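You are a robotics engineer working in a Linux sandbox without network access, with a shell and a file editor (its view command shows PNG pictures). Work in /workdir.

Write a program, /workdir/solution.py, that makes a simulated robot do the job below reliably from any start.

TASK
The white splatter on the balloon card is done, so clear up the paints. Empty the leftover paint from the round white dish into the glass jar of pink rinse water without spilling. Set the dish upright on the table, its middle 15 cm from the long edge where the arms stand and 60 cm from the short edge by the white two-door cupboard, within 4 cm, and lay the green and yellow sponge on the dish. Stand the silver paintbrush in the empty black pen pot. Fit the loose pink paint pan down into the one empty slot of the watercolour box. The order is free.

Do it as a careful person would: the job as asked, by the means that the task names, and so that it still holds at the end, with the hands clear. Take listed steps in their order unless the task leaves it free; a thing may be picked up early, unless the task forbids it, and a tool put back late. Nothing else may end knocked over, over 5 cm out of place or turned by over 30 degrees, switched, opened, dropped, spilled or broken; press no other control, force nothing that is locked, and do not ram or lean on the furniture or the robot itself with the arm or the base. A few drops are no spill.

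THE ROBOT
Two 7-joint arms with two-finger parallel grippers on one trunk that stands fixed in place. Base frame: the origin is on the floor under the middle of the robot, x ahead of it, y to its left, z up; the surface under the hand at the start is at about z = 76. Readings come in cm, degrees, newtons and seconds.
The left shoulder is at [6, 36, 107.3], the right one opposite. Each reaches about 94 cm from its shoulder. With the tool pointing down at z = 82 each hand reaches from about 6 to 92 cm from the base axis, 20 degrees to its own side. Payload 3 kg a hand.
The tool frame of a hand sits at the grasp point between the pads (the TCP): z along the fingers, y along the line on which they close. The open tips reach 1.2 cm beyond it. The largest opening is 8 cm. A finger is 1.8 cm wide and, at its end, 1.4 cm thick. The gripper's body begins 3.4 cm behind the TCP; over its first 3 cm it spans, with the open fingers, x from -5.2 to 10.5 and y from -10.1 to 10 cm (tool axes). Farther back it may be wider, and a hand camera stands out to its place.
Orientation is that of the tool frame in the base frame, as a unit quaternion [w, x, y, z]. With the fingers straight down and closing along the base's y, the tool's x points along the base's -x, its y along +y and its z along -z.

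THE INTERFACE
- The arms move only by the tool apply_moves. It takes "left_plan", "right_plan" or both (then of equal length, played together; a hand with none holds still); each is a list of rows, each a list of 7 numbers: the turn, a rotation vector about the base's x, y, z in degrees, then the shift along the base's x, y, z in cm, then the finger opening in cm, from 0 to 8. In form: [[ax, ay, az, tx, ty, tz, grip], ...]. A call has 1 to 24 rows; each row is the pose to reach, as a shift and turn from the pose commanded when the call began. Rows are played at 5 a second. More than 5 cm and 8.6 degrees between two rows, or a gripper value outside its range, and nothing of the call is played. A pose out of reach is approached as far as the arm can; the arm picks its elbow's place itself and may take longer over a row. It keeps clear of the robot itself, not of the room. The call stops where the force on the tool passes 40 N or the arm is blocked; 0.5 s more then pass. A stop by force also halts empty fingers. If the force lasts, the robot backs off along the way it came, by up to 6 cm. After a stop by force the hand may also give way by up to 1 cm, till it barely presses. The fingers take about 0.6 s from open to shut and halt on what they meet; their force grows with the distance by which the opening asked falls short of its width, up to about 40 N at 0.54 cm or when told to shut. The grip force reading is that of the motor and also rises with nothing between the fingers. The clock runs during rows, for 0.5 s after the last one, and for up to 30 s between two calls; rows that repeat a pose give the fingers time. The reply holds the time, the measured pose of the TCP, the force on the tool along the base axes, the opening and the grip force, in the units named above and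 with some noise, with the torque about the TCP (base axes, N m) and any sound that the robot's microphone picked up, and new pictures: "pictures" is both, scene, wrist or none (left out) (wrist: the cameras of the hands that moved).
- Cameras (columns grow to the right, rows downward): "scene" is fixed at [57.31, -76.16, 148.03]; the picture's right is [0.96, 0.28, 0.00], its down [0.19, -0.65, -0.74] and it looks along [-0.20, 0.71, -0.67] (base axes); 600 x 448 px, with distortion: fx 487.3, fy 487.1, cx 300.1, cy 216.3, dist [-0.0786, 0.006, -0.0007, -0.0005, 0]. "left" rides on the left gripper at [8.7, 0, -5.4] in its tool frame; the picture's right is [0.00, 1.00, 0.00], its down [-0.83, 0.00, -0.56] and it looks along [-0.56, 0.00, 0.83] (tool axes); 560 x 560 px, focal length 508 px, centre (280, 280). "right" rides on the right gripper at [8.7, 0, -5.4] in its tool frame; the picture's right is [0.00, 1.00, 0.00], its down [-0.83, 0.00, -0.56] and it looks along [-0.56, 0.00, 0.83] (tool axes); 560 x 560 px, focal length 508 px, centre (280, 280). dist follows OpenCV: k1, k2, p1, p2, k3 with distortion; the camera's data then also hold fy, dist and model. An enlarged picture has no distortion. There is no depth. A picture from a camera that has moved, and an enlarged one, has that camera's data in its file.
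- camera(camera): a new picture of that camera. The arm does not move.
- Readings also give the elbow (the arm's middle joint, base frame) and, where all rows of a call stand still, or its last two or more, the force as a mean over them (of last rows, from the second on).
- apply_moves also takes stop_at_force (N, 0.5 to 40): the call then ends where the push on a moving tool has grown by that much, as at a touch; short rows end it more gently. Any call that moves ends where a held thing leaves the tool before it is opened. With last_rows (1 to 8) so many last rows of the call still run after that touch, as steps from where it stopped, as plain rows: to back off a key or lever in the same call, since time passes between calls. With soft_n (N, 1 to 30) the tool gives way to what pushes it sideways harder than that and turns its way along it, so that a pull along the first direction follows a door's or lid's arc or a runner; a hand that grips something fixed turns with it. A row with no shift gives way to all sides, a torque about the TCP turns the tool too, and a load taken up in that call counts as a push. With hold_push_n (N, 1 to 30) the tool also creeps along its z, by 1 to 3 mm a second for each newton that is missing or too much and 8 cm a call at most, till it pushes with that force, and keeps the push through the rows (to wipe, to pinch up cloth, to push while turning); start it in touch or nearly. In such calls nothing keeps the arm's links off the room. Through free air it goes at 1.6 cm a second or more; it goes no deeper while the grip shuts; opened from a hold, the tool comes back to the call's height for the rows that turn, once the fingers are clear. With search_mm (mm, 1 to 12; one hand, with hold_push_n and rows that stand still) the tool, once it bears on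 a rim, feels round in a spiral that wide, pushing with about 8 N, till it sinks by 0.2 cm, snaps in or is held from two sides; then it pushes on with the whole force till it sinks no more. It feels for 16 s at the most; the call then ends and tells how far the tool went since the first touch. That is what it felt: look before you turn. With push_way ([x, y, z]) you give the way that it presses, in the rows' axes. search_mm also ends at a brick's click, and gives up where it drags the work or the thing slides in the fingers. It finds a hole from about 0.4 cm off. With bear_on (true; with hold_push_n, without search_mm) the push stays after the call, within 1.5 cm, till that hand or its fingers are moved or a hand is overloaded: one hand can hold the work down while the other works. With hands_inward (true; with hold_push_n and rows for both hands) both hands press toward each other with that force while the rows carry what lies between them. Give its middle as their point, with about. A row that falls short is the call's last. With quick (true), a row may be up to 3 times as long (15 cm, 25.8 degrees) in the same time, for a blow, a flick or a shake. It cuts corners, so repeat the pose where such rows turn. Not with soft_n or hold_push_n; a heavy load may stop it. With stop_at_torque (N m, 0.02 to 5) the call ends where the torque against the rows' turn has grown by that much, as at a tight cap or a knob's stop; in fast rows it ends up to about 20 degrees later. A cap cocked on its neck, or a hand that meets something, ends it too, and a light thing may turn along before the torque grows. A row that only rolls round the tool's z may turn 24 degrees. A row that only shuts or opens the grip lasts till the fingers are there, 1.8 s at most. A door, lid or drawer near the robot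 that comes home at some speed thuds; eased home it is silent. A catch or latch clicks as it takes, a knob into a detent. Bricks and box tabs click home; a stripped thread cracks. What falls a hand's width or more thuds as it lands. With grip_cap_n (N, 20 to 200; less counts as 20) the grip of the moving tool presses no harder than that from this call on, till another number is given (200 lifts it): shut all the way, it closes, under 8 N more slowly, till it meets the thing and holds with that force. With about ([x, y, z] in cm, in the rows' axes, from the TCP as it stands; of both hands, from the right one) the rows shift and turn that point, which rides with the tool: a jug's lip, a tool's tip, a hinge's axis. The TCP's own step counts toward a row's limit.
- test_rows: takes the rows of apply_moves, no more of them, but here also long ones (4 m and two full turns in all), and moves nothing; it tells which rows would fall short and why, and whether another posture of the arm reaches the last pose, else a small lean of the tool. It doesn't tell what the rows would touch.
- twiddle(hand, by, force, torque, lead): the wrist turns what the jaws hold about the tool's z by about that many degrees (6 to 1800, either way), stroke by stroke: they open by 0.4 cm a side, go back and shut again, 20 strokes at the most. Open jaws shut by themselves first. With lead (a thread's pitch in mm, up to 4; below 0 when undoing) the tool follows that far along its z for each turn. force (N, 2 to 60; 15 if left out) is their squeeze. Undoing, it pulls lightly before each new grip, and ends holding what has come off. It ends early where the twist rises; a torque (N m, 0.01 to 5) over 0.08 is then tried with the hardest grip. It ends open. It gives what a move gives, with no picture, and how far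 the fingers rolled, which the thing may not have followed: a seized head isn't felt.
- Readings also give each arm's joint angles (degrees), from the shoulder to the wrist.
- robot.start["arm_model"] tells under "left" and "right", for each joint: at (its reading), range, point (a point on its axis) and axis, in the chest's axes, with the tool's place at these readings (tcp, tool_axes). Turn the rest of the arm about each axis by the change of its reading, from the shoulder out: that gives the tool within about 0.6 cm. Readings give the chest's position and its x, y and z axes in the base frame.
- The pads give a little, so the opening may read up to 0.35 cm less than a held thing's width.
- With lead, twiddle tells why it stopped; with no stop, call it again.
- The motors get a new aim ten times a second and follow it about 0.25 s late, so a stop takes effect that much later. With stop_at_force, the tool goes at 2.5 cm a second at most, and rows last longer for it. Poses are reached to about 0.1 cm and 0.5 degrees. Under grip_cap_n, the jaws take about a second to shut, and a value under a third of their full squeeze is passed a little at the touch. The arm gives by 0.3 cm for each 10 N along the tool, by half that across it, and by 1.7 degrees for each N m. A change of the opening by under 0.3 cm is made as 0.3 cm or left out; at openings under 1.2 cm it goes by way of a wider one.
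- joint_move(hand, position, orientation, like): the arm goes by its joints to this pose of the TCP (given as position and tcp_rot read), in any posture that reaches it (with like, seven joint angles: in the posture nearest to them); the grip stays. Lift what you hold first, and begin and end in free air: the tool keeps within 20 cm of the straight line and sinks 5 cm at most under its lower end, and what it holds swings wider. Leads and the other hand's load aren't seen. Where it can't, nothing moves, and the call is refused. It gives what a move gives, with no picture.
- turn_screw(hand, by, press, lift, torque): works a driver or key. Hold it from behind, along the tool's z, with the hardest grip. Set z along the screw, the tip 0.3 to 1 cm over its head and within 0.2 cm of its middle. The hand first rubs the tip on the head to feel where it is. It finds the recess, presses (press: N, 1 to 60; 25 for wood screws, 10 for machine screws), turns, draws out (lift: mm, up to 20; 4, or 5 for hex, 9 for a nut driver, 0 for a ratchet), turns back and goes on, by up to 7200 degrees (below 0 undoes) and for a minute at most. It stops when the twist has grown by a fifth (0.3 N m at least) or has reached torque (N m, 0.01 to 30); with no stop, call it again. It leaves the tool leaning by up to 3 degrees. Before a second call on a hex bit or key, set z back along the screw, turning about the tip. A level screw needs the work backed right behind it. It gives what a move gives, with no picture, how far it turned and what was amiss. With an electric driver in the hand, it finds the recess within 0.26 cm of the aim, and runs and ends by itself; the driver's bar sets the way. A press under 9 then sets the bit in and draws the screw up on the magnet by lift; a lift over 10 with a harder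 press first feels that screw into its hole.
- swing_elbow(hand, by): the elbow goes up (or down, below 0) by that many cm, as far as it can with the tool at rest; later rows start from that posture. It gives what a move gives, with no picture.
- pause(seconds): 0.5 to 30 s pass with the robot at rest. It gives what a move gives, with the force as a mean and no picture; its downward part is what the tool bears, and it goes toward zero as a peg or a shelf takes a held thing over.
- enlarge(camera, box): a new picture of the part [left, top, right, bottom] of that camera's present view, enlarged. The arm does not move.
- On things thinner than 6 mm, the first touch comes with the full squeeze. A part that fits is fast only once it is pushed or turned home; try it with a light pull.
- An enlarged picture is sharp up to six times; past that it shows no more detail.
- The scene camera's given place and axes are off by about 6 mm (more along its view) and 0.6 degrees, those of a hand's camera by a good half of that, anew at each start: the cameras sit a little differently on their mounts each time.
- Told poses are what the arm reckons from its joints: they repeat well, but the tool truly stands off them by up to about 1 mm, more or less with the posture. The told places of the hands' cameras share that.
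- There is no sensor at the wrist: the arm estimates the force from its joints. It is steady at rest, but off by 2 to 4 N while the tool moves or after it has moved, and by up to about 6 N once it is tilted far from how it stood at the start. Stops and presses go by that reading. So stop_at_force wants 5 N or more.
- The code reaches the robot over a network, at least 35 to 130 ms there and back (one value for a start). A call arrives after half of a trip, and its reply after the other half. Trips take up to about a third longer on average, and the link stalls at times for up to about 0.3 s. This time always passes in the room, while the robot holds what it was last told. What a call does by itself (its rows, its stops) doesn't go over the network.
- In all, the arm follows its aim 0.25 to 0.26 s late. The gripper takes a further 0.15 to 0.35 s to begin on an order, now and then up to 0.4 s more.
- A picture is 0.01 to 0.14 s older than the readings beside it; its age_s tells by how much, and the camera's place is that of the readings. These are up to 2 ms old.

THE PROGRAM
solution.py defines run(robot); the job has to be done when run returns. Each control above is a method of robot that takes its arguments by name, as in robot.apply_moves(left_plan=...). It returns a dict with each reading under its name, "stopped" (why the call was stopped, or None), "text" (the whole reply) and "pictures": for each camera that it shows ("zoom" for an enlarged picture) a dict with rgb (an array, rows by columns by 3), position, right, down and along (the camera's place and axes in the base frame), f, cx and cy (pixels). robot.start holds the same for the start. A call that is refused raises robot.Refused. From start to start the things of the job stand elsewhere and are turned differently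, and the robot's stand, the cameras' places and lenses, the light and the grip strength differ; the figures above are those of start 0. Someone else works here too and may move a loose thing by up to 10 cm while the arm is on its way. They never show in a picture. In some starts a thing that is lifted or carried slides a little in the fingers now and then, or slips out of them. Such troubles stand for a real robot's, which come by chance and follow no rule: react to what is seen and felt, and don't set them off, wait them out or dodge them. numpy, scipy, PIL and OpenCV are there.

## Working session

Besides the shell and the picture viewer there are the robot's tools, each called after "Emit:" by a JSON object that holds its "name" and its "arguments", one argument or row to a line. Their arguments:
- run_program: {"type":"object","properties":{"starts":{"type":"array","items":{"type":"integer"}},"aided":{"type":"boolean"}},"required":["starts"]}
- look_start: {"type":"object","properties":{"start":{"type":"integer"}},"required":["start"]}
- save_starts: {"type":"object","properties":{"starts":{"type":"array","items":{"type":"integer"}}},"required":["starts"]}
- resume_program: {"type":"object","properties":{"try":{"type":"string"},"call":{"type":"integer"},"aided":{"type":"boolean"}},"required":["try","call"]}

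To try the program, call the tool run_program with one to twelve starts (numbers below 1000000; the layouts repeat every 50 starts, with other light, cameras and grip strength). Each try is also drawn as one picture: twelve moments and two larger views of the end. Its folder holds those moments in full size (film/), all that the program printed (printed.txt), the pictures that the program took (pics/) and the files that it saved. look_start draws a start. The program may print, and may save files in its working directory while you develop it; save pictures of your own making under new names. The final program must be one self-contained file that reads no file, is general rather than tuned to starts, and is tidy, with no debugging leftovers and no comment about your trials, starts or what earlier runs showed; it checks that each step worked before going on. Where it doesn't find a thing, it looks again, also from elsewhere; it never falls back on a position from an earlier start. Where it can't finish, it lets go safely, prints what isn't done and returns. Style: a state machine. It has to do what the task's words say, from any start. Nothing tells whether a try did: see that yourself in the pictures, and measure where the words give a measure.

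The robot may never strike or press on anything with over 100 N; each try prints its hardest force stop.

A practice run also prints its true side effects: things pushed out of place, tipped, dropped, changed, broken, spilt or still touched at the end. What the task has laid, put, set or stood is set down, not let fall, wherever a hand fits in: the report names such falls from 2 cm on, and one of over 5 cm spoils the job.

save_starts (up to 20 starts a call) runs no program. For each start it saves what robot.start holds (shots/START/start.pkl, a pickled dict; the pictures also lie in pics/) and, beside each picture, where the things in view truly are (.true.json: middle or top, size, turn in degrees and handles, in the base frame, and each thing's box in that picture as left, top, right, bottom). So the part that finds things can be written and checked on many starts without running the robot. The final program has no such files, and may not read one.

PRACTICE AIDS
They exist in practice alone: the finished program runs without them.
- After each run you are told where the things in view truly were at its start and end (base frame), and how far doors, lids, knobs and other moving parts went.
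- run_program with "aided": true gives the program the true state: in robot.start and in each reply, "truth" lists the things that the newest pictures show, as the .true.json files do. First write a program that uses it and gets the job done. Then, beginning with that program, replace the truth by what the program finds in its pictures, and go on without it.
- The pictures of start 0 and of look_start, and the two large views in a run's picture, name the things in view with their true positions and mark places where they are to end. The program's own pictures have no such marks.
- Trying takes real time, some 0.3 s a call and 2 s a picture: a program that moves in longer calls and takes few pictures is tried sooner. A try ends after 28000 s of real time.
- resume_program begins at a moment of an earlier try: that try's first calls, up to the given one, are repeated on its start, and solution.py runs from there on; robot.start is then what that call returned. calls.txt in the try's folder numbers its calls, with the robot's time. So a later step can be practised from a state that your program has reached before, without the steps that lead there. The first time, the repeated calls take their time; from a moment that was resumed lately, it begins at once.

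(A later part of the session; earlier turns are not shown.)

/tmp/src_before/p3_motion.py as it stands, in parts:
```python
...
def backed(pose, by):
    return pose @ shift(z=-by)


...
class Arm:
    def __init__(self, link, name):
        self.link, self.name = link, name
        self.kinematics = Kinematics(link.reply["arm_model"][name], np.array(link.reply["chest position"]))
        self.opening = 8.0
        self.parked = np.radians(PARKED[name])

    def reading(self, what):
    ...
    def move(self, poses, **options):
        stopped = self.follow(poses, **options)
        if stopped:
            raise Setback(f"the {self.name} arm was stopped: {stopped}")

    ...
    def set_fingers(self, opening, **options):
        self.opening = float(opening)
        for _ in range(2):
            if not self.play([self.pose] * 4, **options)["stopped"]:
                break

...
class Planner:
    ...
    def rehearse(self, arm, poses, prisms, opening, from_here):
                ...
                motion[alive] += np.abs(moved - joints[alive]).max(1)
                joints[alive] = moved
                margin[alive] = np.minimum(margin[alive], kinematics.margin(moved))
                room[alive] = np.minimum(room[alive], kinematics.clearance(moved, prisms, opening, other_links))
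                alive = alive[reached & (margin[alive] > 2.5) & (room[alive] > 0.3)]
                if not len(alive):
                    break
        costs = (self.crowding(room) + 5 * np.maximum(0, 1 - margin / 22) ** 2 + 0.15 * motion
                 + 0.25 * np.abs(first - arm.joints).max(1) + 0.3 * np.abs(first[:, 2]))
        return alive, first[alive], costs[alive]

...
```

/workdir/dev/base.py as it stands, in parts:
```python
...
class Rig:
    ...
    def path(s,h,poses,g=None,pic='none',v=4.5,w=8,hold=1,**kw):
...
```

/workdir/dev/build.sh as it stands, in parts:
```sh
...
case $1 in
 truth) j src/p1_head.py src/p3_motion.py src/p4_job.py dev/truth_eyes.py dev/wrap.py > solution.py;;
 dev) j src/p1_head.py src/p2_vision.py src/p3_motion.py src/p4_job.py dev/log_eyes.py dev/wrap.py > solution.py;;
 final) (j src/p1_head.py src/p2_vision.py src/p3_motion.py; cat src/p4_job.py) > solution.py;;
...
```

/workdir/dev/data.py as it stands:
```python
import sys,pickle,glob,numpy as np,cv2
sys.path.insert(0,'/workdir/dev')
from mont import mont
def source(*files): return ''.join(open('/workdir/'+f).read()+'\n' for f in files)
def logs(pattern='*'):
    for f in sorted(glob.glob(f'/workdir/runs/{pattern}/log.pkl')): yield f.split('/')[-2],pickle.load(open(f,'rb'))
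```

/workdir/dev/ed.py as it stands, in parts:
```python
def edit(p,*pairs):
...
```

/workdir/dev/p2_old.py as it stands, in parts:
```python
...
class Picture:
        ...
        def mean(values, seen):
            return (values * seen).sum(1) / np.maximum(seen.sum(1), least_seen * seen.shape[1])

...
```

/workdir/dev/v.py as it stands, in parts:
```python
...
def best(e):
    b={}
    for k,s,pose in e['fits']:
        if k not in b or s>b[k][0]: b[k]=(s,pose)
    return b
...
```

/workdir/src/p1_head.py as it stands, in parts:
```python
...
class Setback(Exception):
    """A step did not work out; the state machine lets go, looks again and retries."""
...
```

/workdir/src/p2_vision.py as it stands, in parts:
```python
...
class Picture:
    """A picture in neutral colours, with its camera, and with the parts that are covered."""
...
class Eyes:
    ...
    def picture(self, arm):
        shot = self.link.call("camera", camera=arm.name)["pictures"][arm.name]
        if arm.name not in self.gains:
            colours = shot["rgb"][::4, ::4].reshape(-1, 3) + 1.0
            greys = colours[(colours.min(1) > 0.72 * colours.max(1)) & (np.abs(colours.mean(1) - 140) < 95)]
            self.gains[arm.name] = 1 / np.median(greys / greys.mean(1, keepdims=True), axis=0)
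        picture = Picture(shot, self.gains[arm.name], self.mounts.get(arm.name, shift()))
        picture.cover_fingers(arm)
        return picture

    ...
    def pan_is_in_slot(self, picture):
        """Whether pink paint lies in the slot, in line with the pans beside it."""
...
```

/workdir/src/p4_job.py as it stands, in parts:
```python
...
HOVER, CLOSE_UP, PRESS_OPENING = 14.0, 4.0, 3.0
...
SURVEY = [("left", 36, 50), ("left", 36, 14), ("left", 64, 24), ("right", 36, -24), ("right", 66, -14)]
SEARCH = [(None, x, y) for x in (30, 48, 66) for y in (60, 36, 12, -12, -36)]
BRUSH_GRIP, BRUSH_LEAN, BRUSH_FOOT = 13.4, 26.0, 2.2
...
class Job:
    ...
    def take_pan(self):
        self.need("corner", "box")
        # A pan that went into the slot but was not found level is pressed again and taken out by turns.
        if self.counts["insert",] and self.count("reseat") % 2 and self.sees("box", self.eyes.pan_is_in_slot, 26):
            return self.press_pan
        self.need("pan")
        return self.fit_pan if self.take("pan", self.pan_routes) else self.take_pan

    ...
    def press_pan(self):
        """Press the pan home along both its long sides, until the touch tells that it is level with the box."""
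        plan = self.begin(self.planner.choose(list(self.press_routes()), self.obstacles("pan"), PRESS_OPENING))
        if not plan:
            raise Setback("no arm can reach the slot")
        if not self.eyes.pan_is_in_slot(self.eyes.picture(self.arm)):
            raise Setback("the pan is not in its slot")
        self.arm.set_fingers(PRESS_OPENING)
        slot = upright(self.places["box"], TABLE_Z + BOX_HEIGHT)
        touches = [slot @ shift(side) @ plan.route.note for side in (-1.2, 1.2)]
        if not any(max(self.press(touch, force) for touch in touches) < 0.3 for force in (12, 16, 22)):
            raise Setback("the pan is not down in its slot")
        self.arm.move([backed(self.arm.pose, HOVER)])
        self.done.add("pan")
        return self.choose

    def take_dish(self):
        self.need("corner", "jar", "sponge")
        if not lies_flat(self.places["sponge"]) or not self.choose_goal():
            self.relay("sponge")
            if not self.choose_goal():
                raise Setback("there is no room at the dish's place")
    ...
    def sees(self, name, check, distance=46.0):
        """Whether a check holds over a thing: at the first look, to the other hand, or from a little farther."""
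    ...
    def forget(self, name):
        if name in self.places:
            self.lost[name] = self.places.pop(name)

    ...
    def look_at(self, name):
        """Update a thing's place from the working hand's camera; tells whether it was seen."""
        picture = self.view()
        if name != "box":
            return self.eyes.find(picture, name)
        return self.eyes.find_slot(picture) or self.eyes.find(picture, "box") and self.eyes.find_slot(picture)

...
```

Emit:
{"name": "run_program", "arguments": {
  "starts": [118,119,120,121,122,123,124,125,126,127,128,129],
  "aided": true
}}

```text
start 118: the program ran to its end; ended at 380 s after 220 calls; force stops 0; side effects: none; picture: runs/030_start118/film.png
truly, at the start (base frame, cm): rose paint pan middle [38.8, -1.0, 76.6], turned 102.0 degrees; slot of the rose pan in the watercolour box top [73.6, 0.0, 76.8], turned -60.0 degrees; mixing dish middle [30.7, -3.1, 77.4], turned -92.0 degrees; rinsing jar middle [29.8, 22.5, 81.0], turned -50.0 degrees; craft table top [62.0, -15.0, 76.0], turned -90.0 degrees; round paintbrush middle [62.6, -15.2, 77.7], turned 90.0 degrees; pen pot top [36.0, 34.9, 76.4], turned 13.0 degrees; sponge middle [29.1, -16.5, 77.6]; olive paint pan middle [59.0, 17.0, 77.3], turned -60.0 degrees; crimson paint pan middle [62.7, 19.0, 77.3], turned -60.0 degrees; cobalt paint pan middle [55.4, 14.9, 77.3], turned -60.0 degrees; ochre paint pan middle [51.7, 12.8, 77.3], turned -60.0 degrees; pen pot middle [36.0, 34.9, 80.9], turned 13.0 degrees; pine paint pan middle [61.7, 12.2, 77.4], turned -60.0 degrees; orange paint pan middle [65.4, 14.3, 77.3], turned -60.0 degrees; violet paint pan middle [58.1, 10.1, 77.4], turned -60.0 degrees
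truly, at the end (base frame, cm): rose paint pan middle [73.5, 0.0, 77.4], turned 120.0 degrees; slot of the rose pan in the watercolour box top [73.4, -0.1, 76.8], turned -61.0 degrees; mixing dish middle [32.9, 10.0, 77.4], turned -97.0 degrees; rinsing jar middle [29.8, 22.5, 81.0], turned -50.0 degrees; craft table top [62.0, -15.0, 76.0], turned -90.0 degrees; round paintbrush middle [34.2, 36.5, 85.3], turned 141.0 degrees; pen pot top [36.2, 34.8, 76.4], turned 13.0 degrees; sponge middle [32.9, 10.1, 80.4]
[cam 1.13 [-0.2 -0.3 -0.1]] [cam 1.18 [ 0.1 -0.2  0.5]] @32:take_pan [find pan off [0.84 0.2  0.18] #9] pan: the pan is not where it was seen
pan: the pan is not where it was seen
@63:fit_pan [rel [-0.01 -0.03  0.05]] @78:press_pan [press 0.08] [press 0.07] @89:take_dish @101:pour @124:set_dish @139:take_sponge @150:lay_sponge @166:take_brush [find brush off [0.09 0.86 0.05] #47] @178:stand_brush @194:inspect @213:park calls 220 wall 713 cpu 56

start 119: the program ran to its end; ended at 365 s after 203 calls; force stops 0; side effects: none; picture: runs/030_start119/film.png
truly, at the start (base frame, cm): rose paint pan middle [33.0, -28.9, 76.6], turned -162.0 degrees; slot of the rose pan in the watercolour box top [73.6, -5.0, 76.8], turned -60.0 degrees; mixing dish middle [24.8, -0.7, 77.4], turned 113.0 degrees; rinsing jar middle [46.4, 24.7, 81.0], turned -97.0 degrees; craft table top [62.0, -20.0, 76.0], turned -90.0 degrees; round paintbrush middle [62.6, -20.2, 77.7], turned 90.0 degrees; sponge middle [30.2, -13.9, 77.6]; crimson paint pan middle [62.7, 14.0, 77.3], turned -60.0 degrees; olive paint pan middle [59.0, 12.0, 77.3], turned -60.0 degrees; orange paint pan middle [65.4, 9.3, 77.3], turned -60.0 degrees; pine paint pan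 middle [61.7, 7.2, 77.4], turned -60.0 degrees; cobalt paint pan middle [55.4, 9.9, 77.3], turned -60.0 degrees; violet paint pan middle [58.1, 5.1, 77.4], turned -60.0 degrees; lemon paint pan middle [68.1, 4.5, 77.4], turned -60.0 degrees; clean water jar middle [80.0, 30.0, 80.2], turned -90.0 degrees; ochre paint pan middle [51.7, 7.8, 77.3], turned -60.0 degrees
truly, at the end (base frame, cm): rose paint pan middle [73.5, -5.1, 77.4], turned -61.0 degrees; slot of the rose pan in the watercolour box top [73.4, -5.1, 76.8], turned -61.0 degrees; mixing dish middle [31.7, 5.3, 77.4], turned 112.0 degrees; rinsing jar middle [46.4, 24.7, 81.0], turned -97.0 degrees; craft table top [62.0, -20.0, 76.0], turned -90.0 degrees; round paintbrush middle [29.0, 31.9, 85.3], turned 165.0 degrees; pen pot top [31.5, 31.2, 76.4], turned 112.0 degrees; sponge middle [31.6, 5.3, 80.4]
[cam 1.09 [-0.2  0.4 -0.1]] [cam 1.11 [ 0.3 -0.1  0.7]] @33:take_pan @51:fit_pan [rel [-0.02 -0.02 -0.02]] @67:press_pan [press -0.01] [press -0.02] @79:take_dish @91:pour @114:set_dish @128:take_sponge    stop @136 apply_moves stopped in row 3 (left hand): the held thing left the tool; the commanded pose is now the 
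@140:lay_sponge @156:take_brush @168:stand_brush @184:inspect @196:park calls 203 wall 677 cpu 53

start 120: the program ran to its end; ended at 960 s after 565 calls; force stops 0; side effects: none; picture: runs/030_start120/film.png
truly, at the start (base frame, cm): rose paint pan middle [35.3, -26.1, 76.6], turned -112.0 degrees; slot of the rose pan in the watercolour box top [78.6, -5.0, 76.8], turned -60.0 degrees; mixing dish middle [26.5, -0.5, 77.4], turned 100.0 degrees; rinsing jar middle [40.9, 15.6, 81.0], turned -95.0 degrees; craft table top [67.0, -20.0, 76.0], turned -90.0 degrees; round paintbrush middle [67.6, -20.2, 77.7], turned 90.0 degrees; pen pot top [30.8, 28.6, 76.4], turned 75.0 degrees; sponge middle [27.3, -19.9, 77.6]; olive paint pan middle [64.0, 12.0, 77.3], turned -60.0 degrees; cobalt paint pan middle [60.4, 9.9, 77.3], turned -60.0 degrees; balloon card middle [64.6, -18.8, 76.0], turned -90.0 degrees; crimson paint pan middle [67.7, 14.0, 77.3], turned -60.0 degrees; ochre paint pan middle [56.7, 7.8, 77.3], turned -60.0 degrees; white paint pan middle [67.6, -11.3, 77.4], turned -60.0 degrees; pine paint pan middle [66.7, 7.2, 77.4], turned -60.0 degrees; violet paint pan middle [63.1, 5.1, 77.4], turned -60.0 degrees
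truly, at the end (base frame, cm): rose paint pan middle [78.5, -5.0, 77.4], turned 119.0 degrees; slot of the rose pan in the watercolour box top [78.5, -5.0, 76.8], turned -60.0 degrees; mixing dish middle [37.4, 5.2, 77.4], turned 76.0 degrees; rinsing jar middle [40.9, 15.6, 81.0], turned -95.0 degrees; craft table top [67.0, -20.0, 76.0], turned -90.0 degrees; round paintbrush middle [29.4, 30.7, 85.3], turned 123.0 degrees; pen pot top [30.8, 28.5, 76.4], turned 75.0 degrees; sponge middle [37.5, 5.2, 80.4]
truly, parts that move: stamp press lid turns from 0 (shut) to 178 (open) degrees: -0.2 at the start, -0.2 to -0.2 on the way, -0.2 at the end; water mister trigger turns from 0 (shut) to 20 (open) degrees: -0 at the start, -0 to -0 on the way, -0 at the end
[cam 1.10 [ 0.2 -0.1 -0.1]] [cam 1.05 [0.2 0.2 0. ]] [no brush #7] @32:take_pan @45:fit_pan [rel [-0.04 -0.02  0.  ]] [no held pan #14] [no held pan #16] @62:press_pan [pan_is_in_slot False #17] pan: the pan is not in its slot
@66:recover @66:take_pan [pan_is_in_slot False #18] @78:press_pan [pan_is_in_slot False #20] pan: the pan is not in its slot
@88:recover @88:take_pan [no pan #21] [no pan #22] [no pan #23] [no pan #24] [no pan #25] [no pan #26] [no pan #27] [no pan #28] [no pan #29] [no pan #30] [no pan #31] [no pan #32] [no pan #33] [no pan #34] [no pan #35] [no pan #36] [no pan #37] [no pan #38] [no pan #39] [no pan #40] [no pan #41] [no pan #42] [no pan #43] pan: cannot find the pan
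@208:recover @208:take_pan [pan_is_in_slot False #44] @220:press_pan [pan_is_in_slot False #46] pan: the pan is not in its slot
@232:recover @232:take_pan [no pan #47] [no pan #48] [no pan #49] [no pan #50] [no pan #51] [no pan #52] [no pan #53] [no pan #54] [no pan #55] [no pan #56] [no pan #57] [no pan #58] [no pan #59] [no pan #60] [no pan #61] [no pan #62] [no pan #63] [no pan #64] [no pan #65] [no pan #66] [no pan #67] [no pan #68] [no pan #69] pan: cannot find the pan
@347:recover @347:take_dish @365:pour @387:set_dish @401:take_sponge @412:lay_sponge @428:take_brush [no brush #95] [no brush #96] [no brush #97] [no brush #98] [no brush #99] [no brush #100] [no brush #101] [no brush #102] [no brush #103] [no brush #104] [no brush #105] [no brush #106] [no brush #107] [no brush #108] [no brush #109] [no brush #110] [no brush #111] [no brush #112] @532:stand_brush @548:inspect @559:park Not done: fit the pink pan into its slot
calls 565 wall 896 cpu 101

start 121: the program ran to its end; ended at 385 s after 223 calls; force stops 0; side effects: none; picture: runs/030_start121/film.png
truly, at the start (base frame, cm): rose paint pan middle [48.5, -34.6, 76.6], turned 152.0 degrees; slot of the rose pan in the watercolour box top [73.6, -5.0, 76.8], turned -60.0 degrees; mixing dish middle [36.1, -2.9, 77.4], turned 71.0 degrees; rinsing jar middle [30.5, 18.7, 81.0], turned 168.0 degrees; craft table top [62.0, -20.0, 76.0], turned -90.0 degrees; round paintbrush middle [62.6, -20.2, 77.7], turned 90.0 degrees; sponge middle [38.4, -24.4, 77.6]; balloon card middle [59.6, -18.8, 76.0], turned -90.0 degrees; crimson paint pan middle [62.7, 14.0, 77.3], turned -60.0 degrees; olive paint pan middle [59.0, 12.0, 77.3], turned -60.0 degrees; orange paint pan middle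 [65.4, 9.3, 77.3], turned -60.0 degrees; clean water jar middle [80.0, 30.0, 80.2], turned -90.0 degrees
truly, at the end (base frame, cm): rose paint pan middle [73.2, -4.8, 77.4], turned -60.0 degrees; slot of the rose pan in the watercolour box top [73.2, -4.9, 76.8], turned -60.0 degrees; mixing dish middle [33.0, 5.2, 77.4], turned 53.0 degrees; rinsing jar middle [30.5, 18.7, 81.0], turned 168.0 degrees; craft table top [62.0, -20.0, 76.0], turned -90.0 degrees; round paintbrush middle [37.0, 36.5, 85.3], turned 122.0 degrees; sponge middle [33.2, 5.4, 80.4]; happy birthday stamp middle [52.5, -67.0, 77.4], turned -86.0 degrees
truly, parts that move: water mister trigger turns from 0 (shut) to 20 (open) degrees: -0 at the start, -0 to -0 on the way, -0 at the end; stamp press lid turns from 0 (shut) to 178 (open) degrees: -0.2 at the start, -0.2 to -0.2 on the way, -0.2 at the end
[cam 1.10 [-0.3  0.2 -0.8]] [cam 1.13 [-0.1 -0.2  0.2]] @33:take_pan @45:fit_pan [rel [0.02 0.15 0.04]] @59:fit_pan [rel [ 0.02  0.17 -0.04]] @74:press_pan [press 0.02] [press -0.04] @86:take_dish @103:pour @126:set_dish @141:take_sponge @152:lay_sponge @169:take_brush @181:stand_brush @197:inspect @217:park calls 223 wall 536 cpu 53

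start 122: the program ran to its end; ended at 409 s after 222 calls; force stops 0; side effects: none; picture: runs/030_start122/film.png
truly, at the start (base frame, cm): rose paint pan middle [39.3, -30.7, 76.6], turned -12.0 degrees; slot of the rose pan in the watercolour box top [78.6, -5.0, 76.8], turned -60.0 degrees; mixing dish middle [37.8, -2.1, 77.4], turned -106.0 degrees; rinsing jar middle [29.3, 40.6, 81.0], turned 35.0 degrees; craft table top [67.0, -20.0, 76.0], turned -90.0 degrees; round paintbrush middle [67.6, -20.2, 77.7], turned 90.0 degrees; pen pot top [52.1, 25.0, 76.4], turned 115.0 degrees; sponge middle [26.9, -12.3, 77.6]; pen pot middle [52.1, 25.0, 80.9], turned 115.0 degrees; balloon card middle [64.6, -18.8, 76.0], turned -90.0 degrees; white paint pan middle [67.6, -11.3, 77.4], turned -60.0 degrees; black paint pan middle [64.8, -6.5, 77.4], turned -60.0 degrees; large wash brush middle [81.3, 51.6, 86.3], turned -74.0 degrees; purple paint pan middle [71.2, -9.2, 77.4], turned -60.0 degrees; sepia paint pan middle [62.1, -1.7, 77.4], turned -60.0 degrees; indigo paint pan middle [68.5, -4.4, 77.4], turned -60.0 degrees
truly, at the end (base frame, cm): rose paint pan middle [78.5, -5.0, 77.4], turned 120.0 degrees; slot of the rose pan in the watercolour box top [78.5, -5.0, 76.8], turned -60.0 degrees; mixing dish middle [37.9, 4.6, 77.4], turned -108.0 degrees; rinsing jar middle [29.3, 40.6, 81.0], turned 35.0 degrees; craft table top [67.0, -20.0, 76.0], turned -90.0 degrees; round paintbrush middle [51.8, 27.6, 85.3], turned 100.0 degrees; pen pot top [52.1, 25.0, 76.4], turned 115.0 degrees; sponge middle [37.8, 4.8, 80.4]
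[cam 1.10 [ 0.2  0.1 -0. ]] [cam 1.15 [-0.3  0.3 -0.4]] @33:take_pan @45:fit_pan [rel [-0.1  -0.02  0.03]] @61:press_pan [press -0.05] [press -0.06] @73:take_dish @89:pour @113:set_dish @130:take_sponge @141:lay_sponge @157:take_brush @175:stand_brush @192:inspect @217:park calls 222 wall 666 cpu 52

start 123: the program ran to its end; ended at 371 s after 219 calls; force stops 0; side effects: none; picture: runs/030_start123/film.png
truly, at the start (base frame, cm): rose paint pan middle [43.0, 10.4, 76.6], turned 90.0 degrees; slot of the rose pan in the watercolour box top [73.6, 0.0, 76.8], turned -60.0 degrees; mixing dish middle [22.7, 3.9, 77.4], turned -47.0 degrees; rinsing jar middle [39.3, 45.4, 81.0], turned 176.0 degrees; craft table top [62.0, -15.0, 76.0], turned -90.0 degrees; round paintbrush middle [62.6, -15.2, 77.7], turned 90.0 degrees; sponge middle [22.7, -18.5, 77.6]; white paint pan middle [62.6, -6.3, 77.4], turned -60.0 degrees; purple paint pan middle [66.2, -4.2, 77.4], turned -60.0 degrees; balloon card middle [59.6, -13.8, 76.0], turned -90.0 degrees; black ink pad lid middle [79.0, -14.0, 77.3], turned -86.0 degrees; sky blue paint pan middle [69.9, -2.1, 77.4], turned -60.0 degrees; black paint pan middle [59.8, -1.5, 77.4], turned -60.0 degrees; black ink pad middle [79.0, -14.0, 76.8], turned -86.0 degrees; indigo paint pan middle [63.5, 0.6, 77.4], turned -60.0 degrees; berry ink pad lid middle [78.8, -24.5, 77.3], turned -95.0 degrees
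truly, at the end (base frame, cm): rose paint pan middle [73.5, 0.1, 77.4], turned -60.0 degrees; slot of the rose pan in the watercolour box top [73.5, 0.0, 76.8], turned -60.0 degrees; mixing dish middle [33.3, 10.1, 77.4], turned -68.0 degrees; rinsing jar middle [39.3, 45.4, 81.0], turned 176.0 degrees; craft table top [62.0, -15.0, 76.0], turned -90.0 degrees; round paintbrush middle [26.2, 27.6, 85.3], turned 142.0 degrees; pen pot top [28.3, 26.0, 76.4], turned -97.0 degrees; sponge middle [33.2, 10.0, 80.4]; happy birthday stamp middle [52.5, -62.0, 77.4], turned -86.0 degrees
truly, parts that move: tape drawer slides from 0 (shut) to 105 (open) mm: 0 at the start, 0 to 0 on the way, 0 at the end
[cam 1.03 [ 0.2  0.4 -0.1]] [cam 1.13 [-0.2  0.1 -0.5]] @34:take_pan pan: the pan is not where it was seen
@65:fit_pan [rel [-0.07  0.08  0.01]] @81:press_pan [press -0.01] [press -0.05] @93:take_dish @106:pour @130:set_dish @145:take_sponge @156:lay_sponge @173:take_brush @185:stand_brush [stay pot 0.59 n1958 #51] @201:inspect @212:park calls 219 wall 534 cpu 56

start 124: the program ran to its end; ended at 368 s after 210 calls; force stops 0; side effects: none; picture: runs/030_start124/film.png
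truly, at the start (base frame, cm): rose paint pan middle [20.8, -11.9, 76.6], turned -3.0 degrees; slot of the rose pan in the watercolour box top [73.6, -5.0, 76.8], turned -60.0 degrees; mixing dish middle [39.8, -16.3, 77.4], turned 4.0 degrees; rinsing jar middle [34.3, 21.9, 81.0], turned 117.0 degrees; craft table top [62.0, -20.0, 76.0], turned -90.0 degrees; round paintbrush middle [62.6, -20.2, 77.7], turned 90.0 degrees; sponge middle [34.6, -28.0, 77.6]; cobalt paint pan middle [55.4, 9.9, 77.3], turned -60.0 degrees; ochre paint pan middle [51.7, 7.8, 77.3], turned -60.0 degrees; balloon card middle [59.6, -18.8, 76.0], turned -90.0 degrees; olive paint pan middle [59.0, 12.0, 77.3], turned -60.0 degrees; pen pot middle [67.4, 24.3, 80.9], turned -151.0 degrees; crimson paint pan middle [62.7, 14.0, 77.3], turned -60.0 degrees; violet paint pan middle [58.1, 5.1, 77.4], turned -60.0 degrees; rust paint pan middle [54.4, 3.0, 77.4], turned -60.0 degrees
truly, at the end (base frame, cm): rose paint pan middle [73.4, -5.0, 77.4], turned -61.0 degrees; slot of the rose pan in the watercolour box top [73.4, -5.1, 76.8], turned -61.0 degrees; mixing dish middle [33.2, 5.0, 77.4], turned 0.0 degrees; rinsing jar middle [34.3, 21.9, 81.0], turned 117.0 degrees; craft table top [62.0, -20.0, 76.0], turned -90.0 degrees; round paintbrush middle [67.5, 26.9, 85.3], turned 84.0 degrees; pen pot top [67.4, 24.3, 76.4], turned -151.0 degrees; sponge middle [33.5, 5.1, 80.4]; happy birthday stamp middle [52.5, -67.0, 77.4], turned -86.0 degrees
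truly, parts that move: water mister trigger turns from 0 (shut) to 20 (open) degrees: -0 at the start, -0 to -0 on the way, -0 at the end
[cam 1.14 [ 0.4  0.  -0.4]] [cam 1.16 [-0.5  0.1  0.6]] @31:take_pan @50:fit_pan [rel [-0.06 -0.02  0.  ]] @66:press_pan [press 0.00] [press -0.01] @78:take_dish @90:pour @114:set_dish @128:take_sponge @139:lay_sponge @156:take_brush @168:stand_brush @184:inspect @204:park calls 210 wall 634 cpu 51

start 125: the program ran to its end; ended at 361 s after 203 calls; force stops 0; side effects: none; picture: runs/030_start125/film.png
truly, at the start (base frame, cm): rose paint pan middle [44.9, -33.2, 76.6], turned 116.0 degrees; slot of the rose pan in the watercolour box top [73.6, -5.0, 76.8], turned -60.0 degrees; mixing dish middle [40.1, 4.2, 77.4], turned 103.0 degrees; rinsing jar middle [34.0, 23.9, 81.0], turned -160.0 degrees; craft table top [62.0, -20.0, 76.0], turned -90.0 degrees; round paintbrush middle [62.6, -20.2, 77.7], turned 90.0 degrees; pen pot top [51.0, 26.7, 76.4], turned 129.0 degrees; sponge middle [41.4, -12.0, 77.6]; pen pot middle [51.0, 26.7, 80.9], turned 129.0 degrees
truly, at the end (base frame, cm): rose paint pan middle [73.5, -5.0, 77.4], turned -60.0 degrees; slot of the rose pan in the watercolour box top [73.5, -5.0, 76.8], turned -60.0 degrees; mixing dish middle [32.6, 4.7, 77.4], turned 121.0 degrees; rinsing jar middle [34.0, 23.9, 81.0], turned -160.0 degrees; craft table top [62.0, -20.0, 76.0], turned -90.0 degrees; round paintbrush middle [50.6, 29.3, 85.2], turned 99.0 degrees; pen pot top [51.0, 26.7, 76.4], turned 129.0 degrees; sponge middle [32.5, 4.8, 80.4]
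[cam 1.12 [ 0.1  0.  -0.1]] [cam 1.18 [ 0.  -0.2 -0.8]] @33:take_pan @46:fit_pan [rel [-0.08 -0.02  0.07]] @62:press_pan [press -0.06] [press -0.06] @74:take_dish @92:pour [stay jar 0.62 n2835 #29] @115:set_dish @129:take_sponge @140:lay_sponge @156:take_brush @168:stand_brush @184:inspect @197:park calls 203 wall 666 cpu 53

start 126: the program ran to its end; ended at 379 s after 214 calls; force stops 0; side effects: none; picture: runs/030_start126/film.png
truly, at the start (base frame, cm): rose paint pan middle [36.5, -34.1, 76.6], turned -20.0 degrees; slot of the rose pan in the watercolour box top [73.6, 0.0, 76.8], turned -60.0 degrees; mixing dish middle [36.2, -2.8, 77.4], turned -90.0 degrees; rinsing jar middle [38.2, 38.9, 81.0], turned 156.0 degrees; craft table top [62.0, -15.0, 76.0], turned -90.0 degrees; round paintbrush middle [62.6, -15.2, 77.7], turned 90.0 degrees; pen pot top [54.5, 31.1, 76.4], turned -127.0 degrees; sponge middle [31.6, -13.5, 77.6]; pen pot middle [54.5, 31.1, 80.9], turned -127.0 degrees; balloon card middle [59.6, -13.8, 76.0], turned -90.0 degrees; berry ink pad lid middle [78.8, -24.5, 77.3], turned -95.0 degrees; olive paint pan middle [59.0, 17.0, 77.3], turned -60.0 degrees; crimson paint pan middle [62.7, 19.0, 77.3], turned -60.0 degrees; berry ink pad middle [78.8, -24.5, 76.8], turned -95.0 degrees; lagoon ink pad lid middle [79.2, -35.0, 77.3], turned -87.0 degrees; white paint pan middle [62.6, -6.3, 77.4], turned -60.0 degrees
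truly, at the end (base frame, cm): rose paint pan middle [73.5, -0.1, 77.4], turned 119.0 degrees; slot of the rose pan in the watercolour box top [73.4, -0.1, 76.8], turned -61.0 degrees; mixing dish middle [32.7, 10.1, 77.4], turned -98.0 degrees; rinsing jar middle [38.2, 38.9, 81.0], turned 156.0 degrees; craft table top [62.0, -15.0, 76.0], turned -90.0 degrees; round paintbrush middle [54.0, 33.3, 85.3], turned 101.0 degrees; pen pot top [54.6, 30.8, 76.4], turned -127.0 degrees; sponge middle [32.6, 10.1, 80.4]; happy birthday stamp middle [52.5, -62.0, 77.4], turned -86.0 degrees
truly, parts that move: tags drawer slides from 0 (shut) to 105 (open) mm: 0 at the start, 0 to 0 on the way, 0 at the end; stamp press lid turns from 0 (shut) to 178 (open) degrees: -0.2 at the start, -0.2 to -0.2 on the way, -0.2 at the end
[cam 1.09 [-0.2 -0.3 -0.3]] [cam 1.17 [-0.3  0.1 -0.1]] @33:take_pan @46:fit_pan [rel [-0.01 -0.05 -0.07]] @62:press_pan [press 0.00] [press -0.01] @74:take_dish @90:pour @114:set_dish @129:take_sponge @140:lay_sponge @156:take_brush @168:stand_brush @184:inspect @207:park calls 214 wall 666 cpu 53

start 127: the program ran to its end; ended at 354 s after 206 calls; force stops 0; side effects: none; picture: runs/030_start127/film.png
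truly, at the start (base frame, cm): rose paint pan middle [48.8, -25.6, 76.6], turned -78.0 degrees; slot of the rose pan in the watercolour box top [78.6, 0.0, 76.8], turned -60.0 degrees; mixing dish middle [29.8, 1.5, 77.4], turned -62.0 degrees; rinsing jar middle [33.1, 24.5, 81.0], turned 145.0 degrees; craft table top [67.0, -15.0, 76.0], turned -90.0 degrees; round paintbrush middle [67.6, -15.2, 77.7], turned 90.0 degrees; pen pot top [52.8, 31.9, 76.4], turned 125.0 degrees; sponge middle [28.7, -21.9, 77.6]; pen pot middle [52.8, 31.9, 80.9], turned 125.0 degrees
truly, at the end (base frame, cm): rose paint pan middle [78.4, 0.0, 77.4], turned -61.0 degrees; slot of the rose pan in the watercolour box top [78.4, -0.1, 76.8], turned -61.0 degrees; mixing dish middle [38.2, 10.1, 77.4], turned -66.0 degrees; rinsing jar middle [33.1, 24.5, 81.0], turned 145.0 degrees; craft table top [67.0, -15.0, 76.0], turned -90.0 degrees; round paintbrush middle [52.6, 34.5, 85.3], turned 98.0 degrees; pen pot top [52.8, 31.8, 76.4], turned 125.0 degrees; sponge middle [38.0, 10.3, 80.4]
truly, parts that move: water mister trigger turns from 0 (shut) to 20 (open) degrees: -0 at the start, -0 to -0 on the way, -0 at the end
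[cam 1.10 [ 0.1 -0.3 -0.9]] [cam 1.13 [-0.4  0.2 -0.2]] @31:take_pan @50:fit_pan [rel [-0.1  -0.05 -0.01]] @66:press_pan [press 0.04] [press 0.03] @78:take_dish @91:pour @114:set_dish @128:take_sponge @139:lay_sponge @156:take_brush @168:stand_brush @184:inspect @201:park calls 206 wall 680 cpu 51

start 128: the program ran to its end; ended at 389 s after 221 calls; force stops 0; side effects: none; picture: runs/030_start128/film.png
truly, at the start (base frame, cm): rose paint pan middle [45.6, -15.2, 76.6], turned 169.0 degrees; slot of the rose pan in the watercolour box top [83.5, -15.0, 76.8], turned -60.0 degrees; mixing dish middle [34.1, -5.3, 77.4], turned 161.0 degrees; rinsing jar middle [39.4, 25.3, 81.0], turned 22.0 degrees; craft table top [72.0, -30.0, 76.0], turned -90.0 degrees; round paintbrush middle [72.6, -30.2, 77.7], turned 90.0 degrees; pen pot top [60.0, 16.0, 76.4], turned -41.0 degrees; sponge middle [35.1, -18.6, 77.6]; pen pot middle [60.0, 16.0, 80.9], turned -41.0 degrees; watercolour box lid middle [67.0, 38.5, 76.7], turned -87.0 degrees; large wash brush middle [86.3, 41.6, 86.3], turned -74.0 degrees
truly, at the end (base frame, cm): rose paint pan middle [83.4, -15.0, 77.4], turned -61.0 degrees; slot of the rose pan in the watercolour box top [83.4, -15.0, 76.8], turned -61.0 degrees; mixing dish middle [42.9, -5.0, 77.4], turned 138.0 degrees; rinsing jar middle [39.4, 25.3, 81.0], turned 22.0 degrees; craft table top [72.0, -30.0, 76.0], turned -90.0 degrees; round paintbrush middle [59.5, 18.5, 85.3], turned 99.0 degrees; pen pot top [60.0, 16.0, 76.4], turned -41.0 degrees; sponge middle [42.9, -4.9, 80.4]
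[cam 1.12 [ 0.1 -0.2  0.7]] [cam 1.14 [-0.1  0.5 -1.1]] @32:take_pan pan: the pan is not where it was seen
@53:fit_pan [rel [ 0.09 -0.04 -0.06]] @69:press_pan [press 0.02] [press 0.00] @81:take_dish @99:pour @122:set_dish @137:take_sponge    stop @145 apply_moves stopped in row 2 (left hand): the held thing left the tool; the commanded pose is now the 
@149:lay_sponge @165:take_brush @183:stand_brush @199:inspect @215:park calls 221 wall 657 cpu 53

start 129: the program ran to its end; ended at 378 s after 208 calls; force stops 0; side effects: none; picture: runs/030_start129/film.png
truly, at the start (base frame, cm): rose paint pan middle [43.4, -32.3, 76.6], turned -174.0 degrees; slot of the rose pan in the watercolour box top [83.6, -5.0, 76.8], turned -60.0 degrees; mixing dish middle [35.3, -1.7, 77.4], turned -168.0 degrees; rinsing jar middle [32.5, 26.4, 81.0], turned -123.0 degrees; craft table top [72.0, -20.0, 76.0], turned -90.0 degrees; round paintbrush middle [72.6, -20.2, 77.7], turned 90.0 degrees; sponge middle [47.3, -20.2, 77.6]; balloon card middle [69.6, -18.8, 76.0], turned -90.0 degrees
truly, at the end (base frame, cm): rose paint pan middle [83.4, -5.0, 77.4], turned -61.0 degrees; slot of the rose pan in the watercolour box top [83.4, -5.0, 76.8], turned -61.0 degrees; mixing dish middle [43.1, 4.7, 77.4], turned -170.0 degrees; rinsing jar middle [32.5, 26.4, 81.0], turned -123.0 degrees; craft table top [72.0, -20.0, 76.0], turned -90.0 degrees; round paintbrush middle [45.1, 32.0, 85.3], turned 103.0 degrees; pen pot top [45.7, 29.4, 76.4], turned -135.0 degrees; sponge middle [43.1, 4.8, 80.4]
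[cam 1.16 [-0.1 -0.  -0.3]] [cam 1.14 [-0.5  0.2 -0. ]] @32:take_pan @44:fit_pan [rel [-0.01 -0.11 -0.01]] @60:press_pan [press 0.03] [press 0.03] @72:take_dish @90:pour @113:set_dish @127:take_sponge @138:lay_sponge @154:take_brush @172:stand_brush [stay pot 0.59 n4304 #49] @188:inspect @203:park calls 208 wall 650 cpu 52
```

```bash
cd /workdir/dev; export OMP_NUM_THREADS=1 OPENBLAS_NUM_THREADS=1; python3 v.py 030_start120 | cut -c1-1100; python3 v.py 030_start120 420 7 8 10 14 16 17 18 19 21 95 96 113
```

```text
0@8:calibrate/fingers1.10 1@10:overview/corner2.00 2@13:overview/corner1.99,box0.28,jar0.86,pot0.94,dish0.65,sponge0.60,pan0.23,brush1.10 3@16:overview/corner1.55,jar1.84,pot1.14,dish1.78,brush1.04 4@19:overview/corner1.24,box1.70,jar1.48,pot0.54,dish0.86,sponge0.29,brush1.31 5@27:calibrate/fingers1.05 6@29:overview/corner1.66,jar0.37,pot0.52,dish1.08,sponge1.64,pan1.48,brush1.03 7@32:overview/corner0.91,box1.57,jar0.41,pot0.48,dish0.62,pan0.78,brush1.22 8@38:look_at/pan1.34 9@40:look_at/pan1.51 10@45:find_held/hpan3.28 11@50:find_held/hpan2.61 12@51:watch/ 13@52:look_at/slot3.37 14@54:find_held/hpan1.38 15@55:look_at/slot3.53 16@59:find_held/hpan2.04 17@66:press_pan/slot3.14,pan0.58 18@70:overview/slot3.12,pan0.50 19@78:overview/slot3.29,pan1.37 20@88:press_pan/slot3.19,pan0.76 21@92:overview/pan0.59 22@103:overview/pan0.80 23@112:overview/pan0.58 24@116:overview/pan0.51 25@120:overview/ 26@123:overview/pan0.54 27@131:overview/pan0.40 28@135:overview/pan0.80 29@141:overview/ 30@144:overview/ 31@148:overview/ 32@152:overview/ 33@161:overview/pan0.65 34@166:overview/pan0.17 35@169:ove
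```

View /workdir/view/a.png

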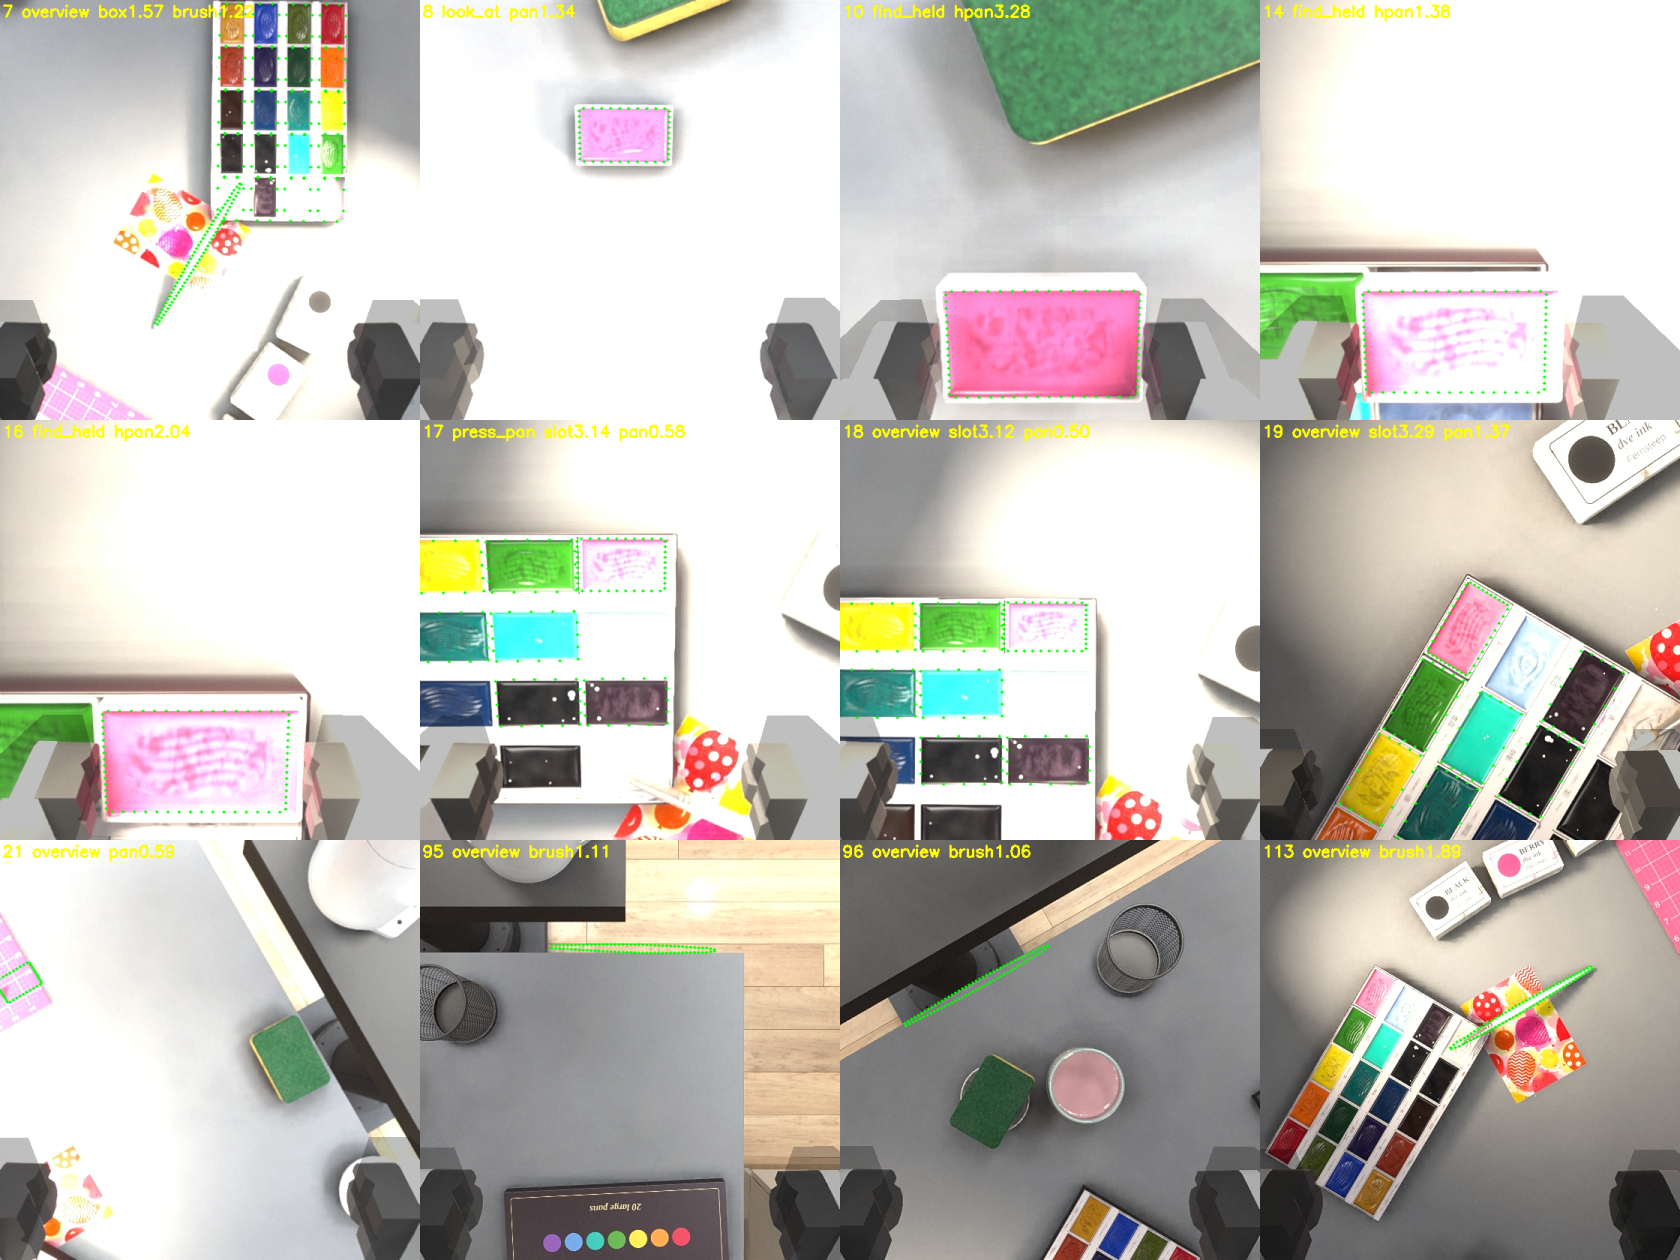

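```bash
cd /workdir/dev; export OMP_NUM_THREADS=1 OPENBLAS_NUM_THREADS=1; cat > /tmp/s.py <<'E'
import sys; sys.path.insert(0,'/workdir/dev')
from v import *
R=[]
for pat in ('022*','023*','024*','026*','029*','030*'):
  for r,L in logs(pat):
    g=lambda e:(e['pic']['rgb'][::4,::4].min(2)>245).mean()
    s={a:max([g(e) for e in L[:8] if e['arm']==a]+[0]) for a in('left','right')}
    m={a:max([g(e) for e in L if e['arm']==a]+[0]) for a in('left','right')}
    br=[(best(e)['brush'][0],e['arm'][0],g(e)) for e in L if 'brush' in best(e) and e['mode']=='look_at']
    pa=[(best(e)['pan'][0],e['arm'][0],g(e)) for e in L if 'pan' in best(e) and e['mode'] in('check_pan','press_pan')]
    R.append((max(m.values()),'%s survey L%.2f R%.2f all L%.2f R%.2f brush %s pan %s'%(r[1:],s['left'],s['right'],m['left'],m['right'],'%.2f%s g%.2f'%min(br) if br else '','%.2f%s g%.2f'%min(pa) if pa else '')))
R.sort(reverse=True); print(len(R)); print('\n'.join(x[1] for x in R[:22])); print(R[len(R)//2][1])
E
python3 /tmp/s.py
```

```text
60
30_start120 survey L0.02 R0.40 all L0.09 R0.71 brush 1.25r g0.48 pan 0.58r g0.53
22_start27 survey L0.46 R0.04 all L0.47 R0.04 brush 1.55l g0.43 pan 0.76l g0.46
23_start27 survey L0.47 R0.04 all L0.47 R0.04 brush 1.58l g0.31 pan 0.98l g0.46
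26_start101 survey L0.00 R0.14 all L0.00 R0.22 brush 1.55r g0.20 pan 1.50l g0.00
22_start25 survey L0.02 R0.05 all L0.19 R0.13 brush 1.60l g0.19 pan 1.48r g0.09
22_start22 survey L0.04 R0.00 all L0.18 R0.16 brush 1.60r g0.16 pan 1.15l g0.14
30_start125 survey L0.06 R0.00 all L0.18 R0.13 brush 1.62l g0.18 pan 1.32r g0.08
22_start29 survey L0.03 R0.01 all L0.03 R0.18 brush 1.56r g0.18 pan 1.41r g0.04
24_start63 survey L0.01 R0.04 all L0.03 R0.18 brush 1.52r g0.18 pan 1.44r g0.09
23_start54 survey L0.00 R0.03 all L0.04 R0.18 brush 1.54r g0.18 pan 1.43r g0.04
29_start153 survey L0.05 R0.05 all L0.18 R0.11 brush 1.59l g0.18 pan 1.44r g0.10
23_start53 survey L0.07 R0.05 all L0.17 R0.05 brush 1.69l g0.09 pan 1.37l g0.12
24_start59 survey L0.09 R0.00 all L0.16 R0.02 brush 1.61l g0.16 pan 1.45l g0.10
24_start69 survey L0.01 R0.00 all L0.16 R0.00 brush 1.62l g0.16 pan 1.46l g0.05
30_start127 survey L0.01 R0.04 all L0.14 R0.04 brush 1.59l g0.14 pan 1.44l g0.10
26_start106 survey L0.01 R0.03 all L0.06 R0.14 brush 1.61r g0.14 pan 1.40l g0.06
30_start121 survey L0.02 R0.06 all L0.06 R0.13 brush 1.63l g0.06 pan 1.46r g0.07
29_start150 survey L0.00 R0.01 all L0.05 R0.12 brush 1.57r g0.12 pan 1.45r g0.10
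29_start107 survey L0.02 R0.07 all L0.12 R0.10 brush 1.53r g0.00 pan 1.51r g0.07
29_start152 survey L0.03 R0.06 all L0.06 R0.12 brush 1.58r g0.12 pan 1.50l g0.06
24_start66 survey L0.01 R0.05 all L0.03 R0.12 brush 1.57r g0.09 pan 1.44r g0.12
30_start124 survey L0.01 R0.01 all L0.11 R0.01 brush 1.61l g0.09 pan 1.47l g0.00
26_start100 survey L0.01 R0.02 all L0.09 R0.05 brush 1.54r g0.00 pan 1.49l g0.09
```

```bash
cd /workdir; cat > /tmp/e.py <<'E'
import sys; sys.path.insert(0,'/workdir/dev')
from ed import edit
edit('src/p2_vision.py',('''        picture = Picture(shot, self.gains''','''        arm.dazzled |= bool((shot["rgb"].min(2) > 245).mean() > 0.3)
        picture = Picture(shot, self.gains'''))
edit('src/p3_motion.py',('''        self.opening = 8.0
''','''        self.opening = 8.0
        self.dazzled = False        # its camera has given a picture that was much overexposed
'''),
('''+ 0.3 * np.abs(first[:, 2]))''','''+ 0.3 * np.abs(first[:, 2]) + 4 * arm.dazzled)'''))
edit('src/p4_job.py',('''        if not self.eyes.pan_is_in_slot(self.eyes.picture(self.arm)):
            raise Setback("the pan is not in its slot")
        self.arm.set_fingers(PRESS''','''        if not self.look_at("box"):
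            self.forget("box")
            raise Setback("the box is no longer where it was")
        self.arm.set_fingers(PRESS'''),
('''        self.arm.move([backed(self.arm.pose, HOVER)])
        self.done.add("pan")
''','''        self.arm.move([backed(self.arm.pose, HOVER)])
        return self.check_pan

    def check_pan(self):
        in_slot = self.eyes.pan_is_in_slot
        if not (in_slot(self.eyes.picture(self.arm)) or self.sees("box", in_slot, 26)):
            raise Setback("the pan is not in its slot")
        self.done.add("pan")
'''),
('''        # A pan that went into the slot but was not found level is pressed again and taken out by turns.
''','''        # A pan that is in the slot but has not passed the checks is pressed again and taken out by turns.
'''),
('for x in (30, 48, 66) for y in (60, 36, 12, -12, -36)]','for y in (-12, 12, 36, -36, 60) for x in (66, 48, 30)]'))
E
python3 /tmp/e.py; bash dev/build.sh dev; rm -rf runs/030*/pics
```

```text
1770 solution.py
```

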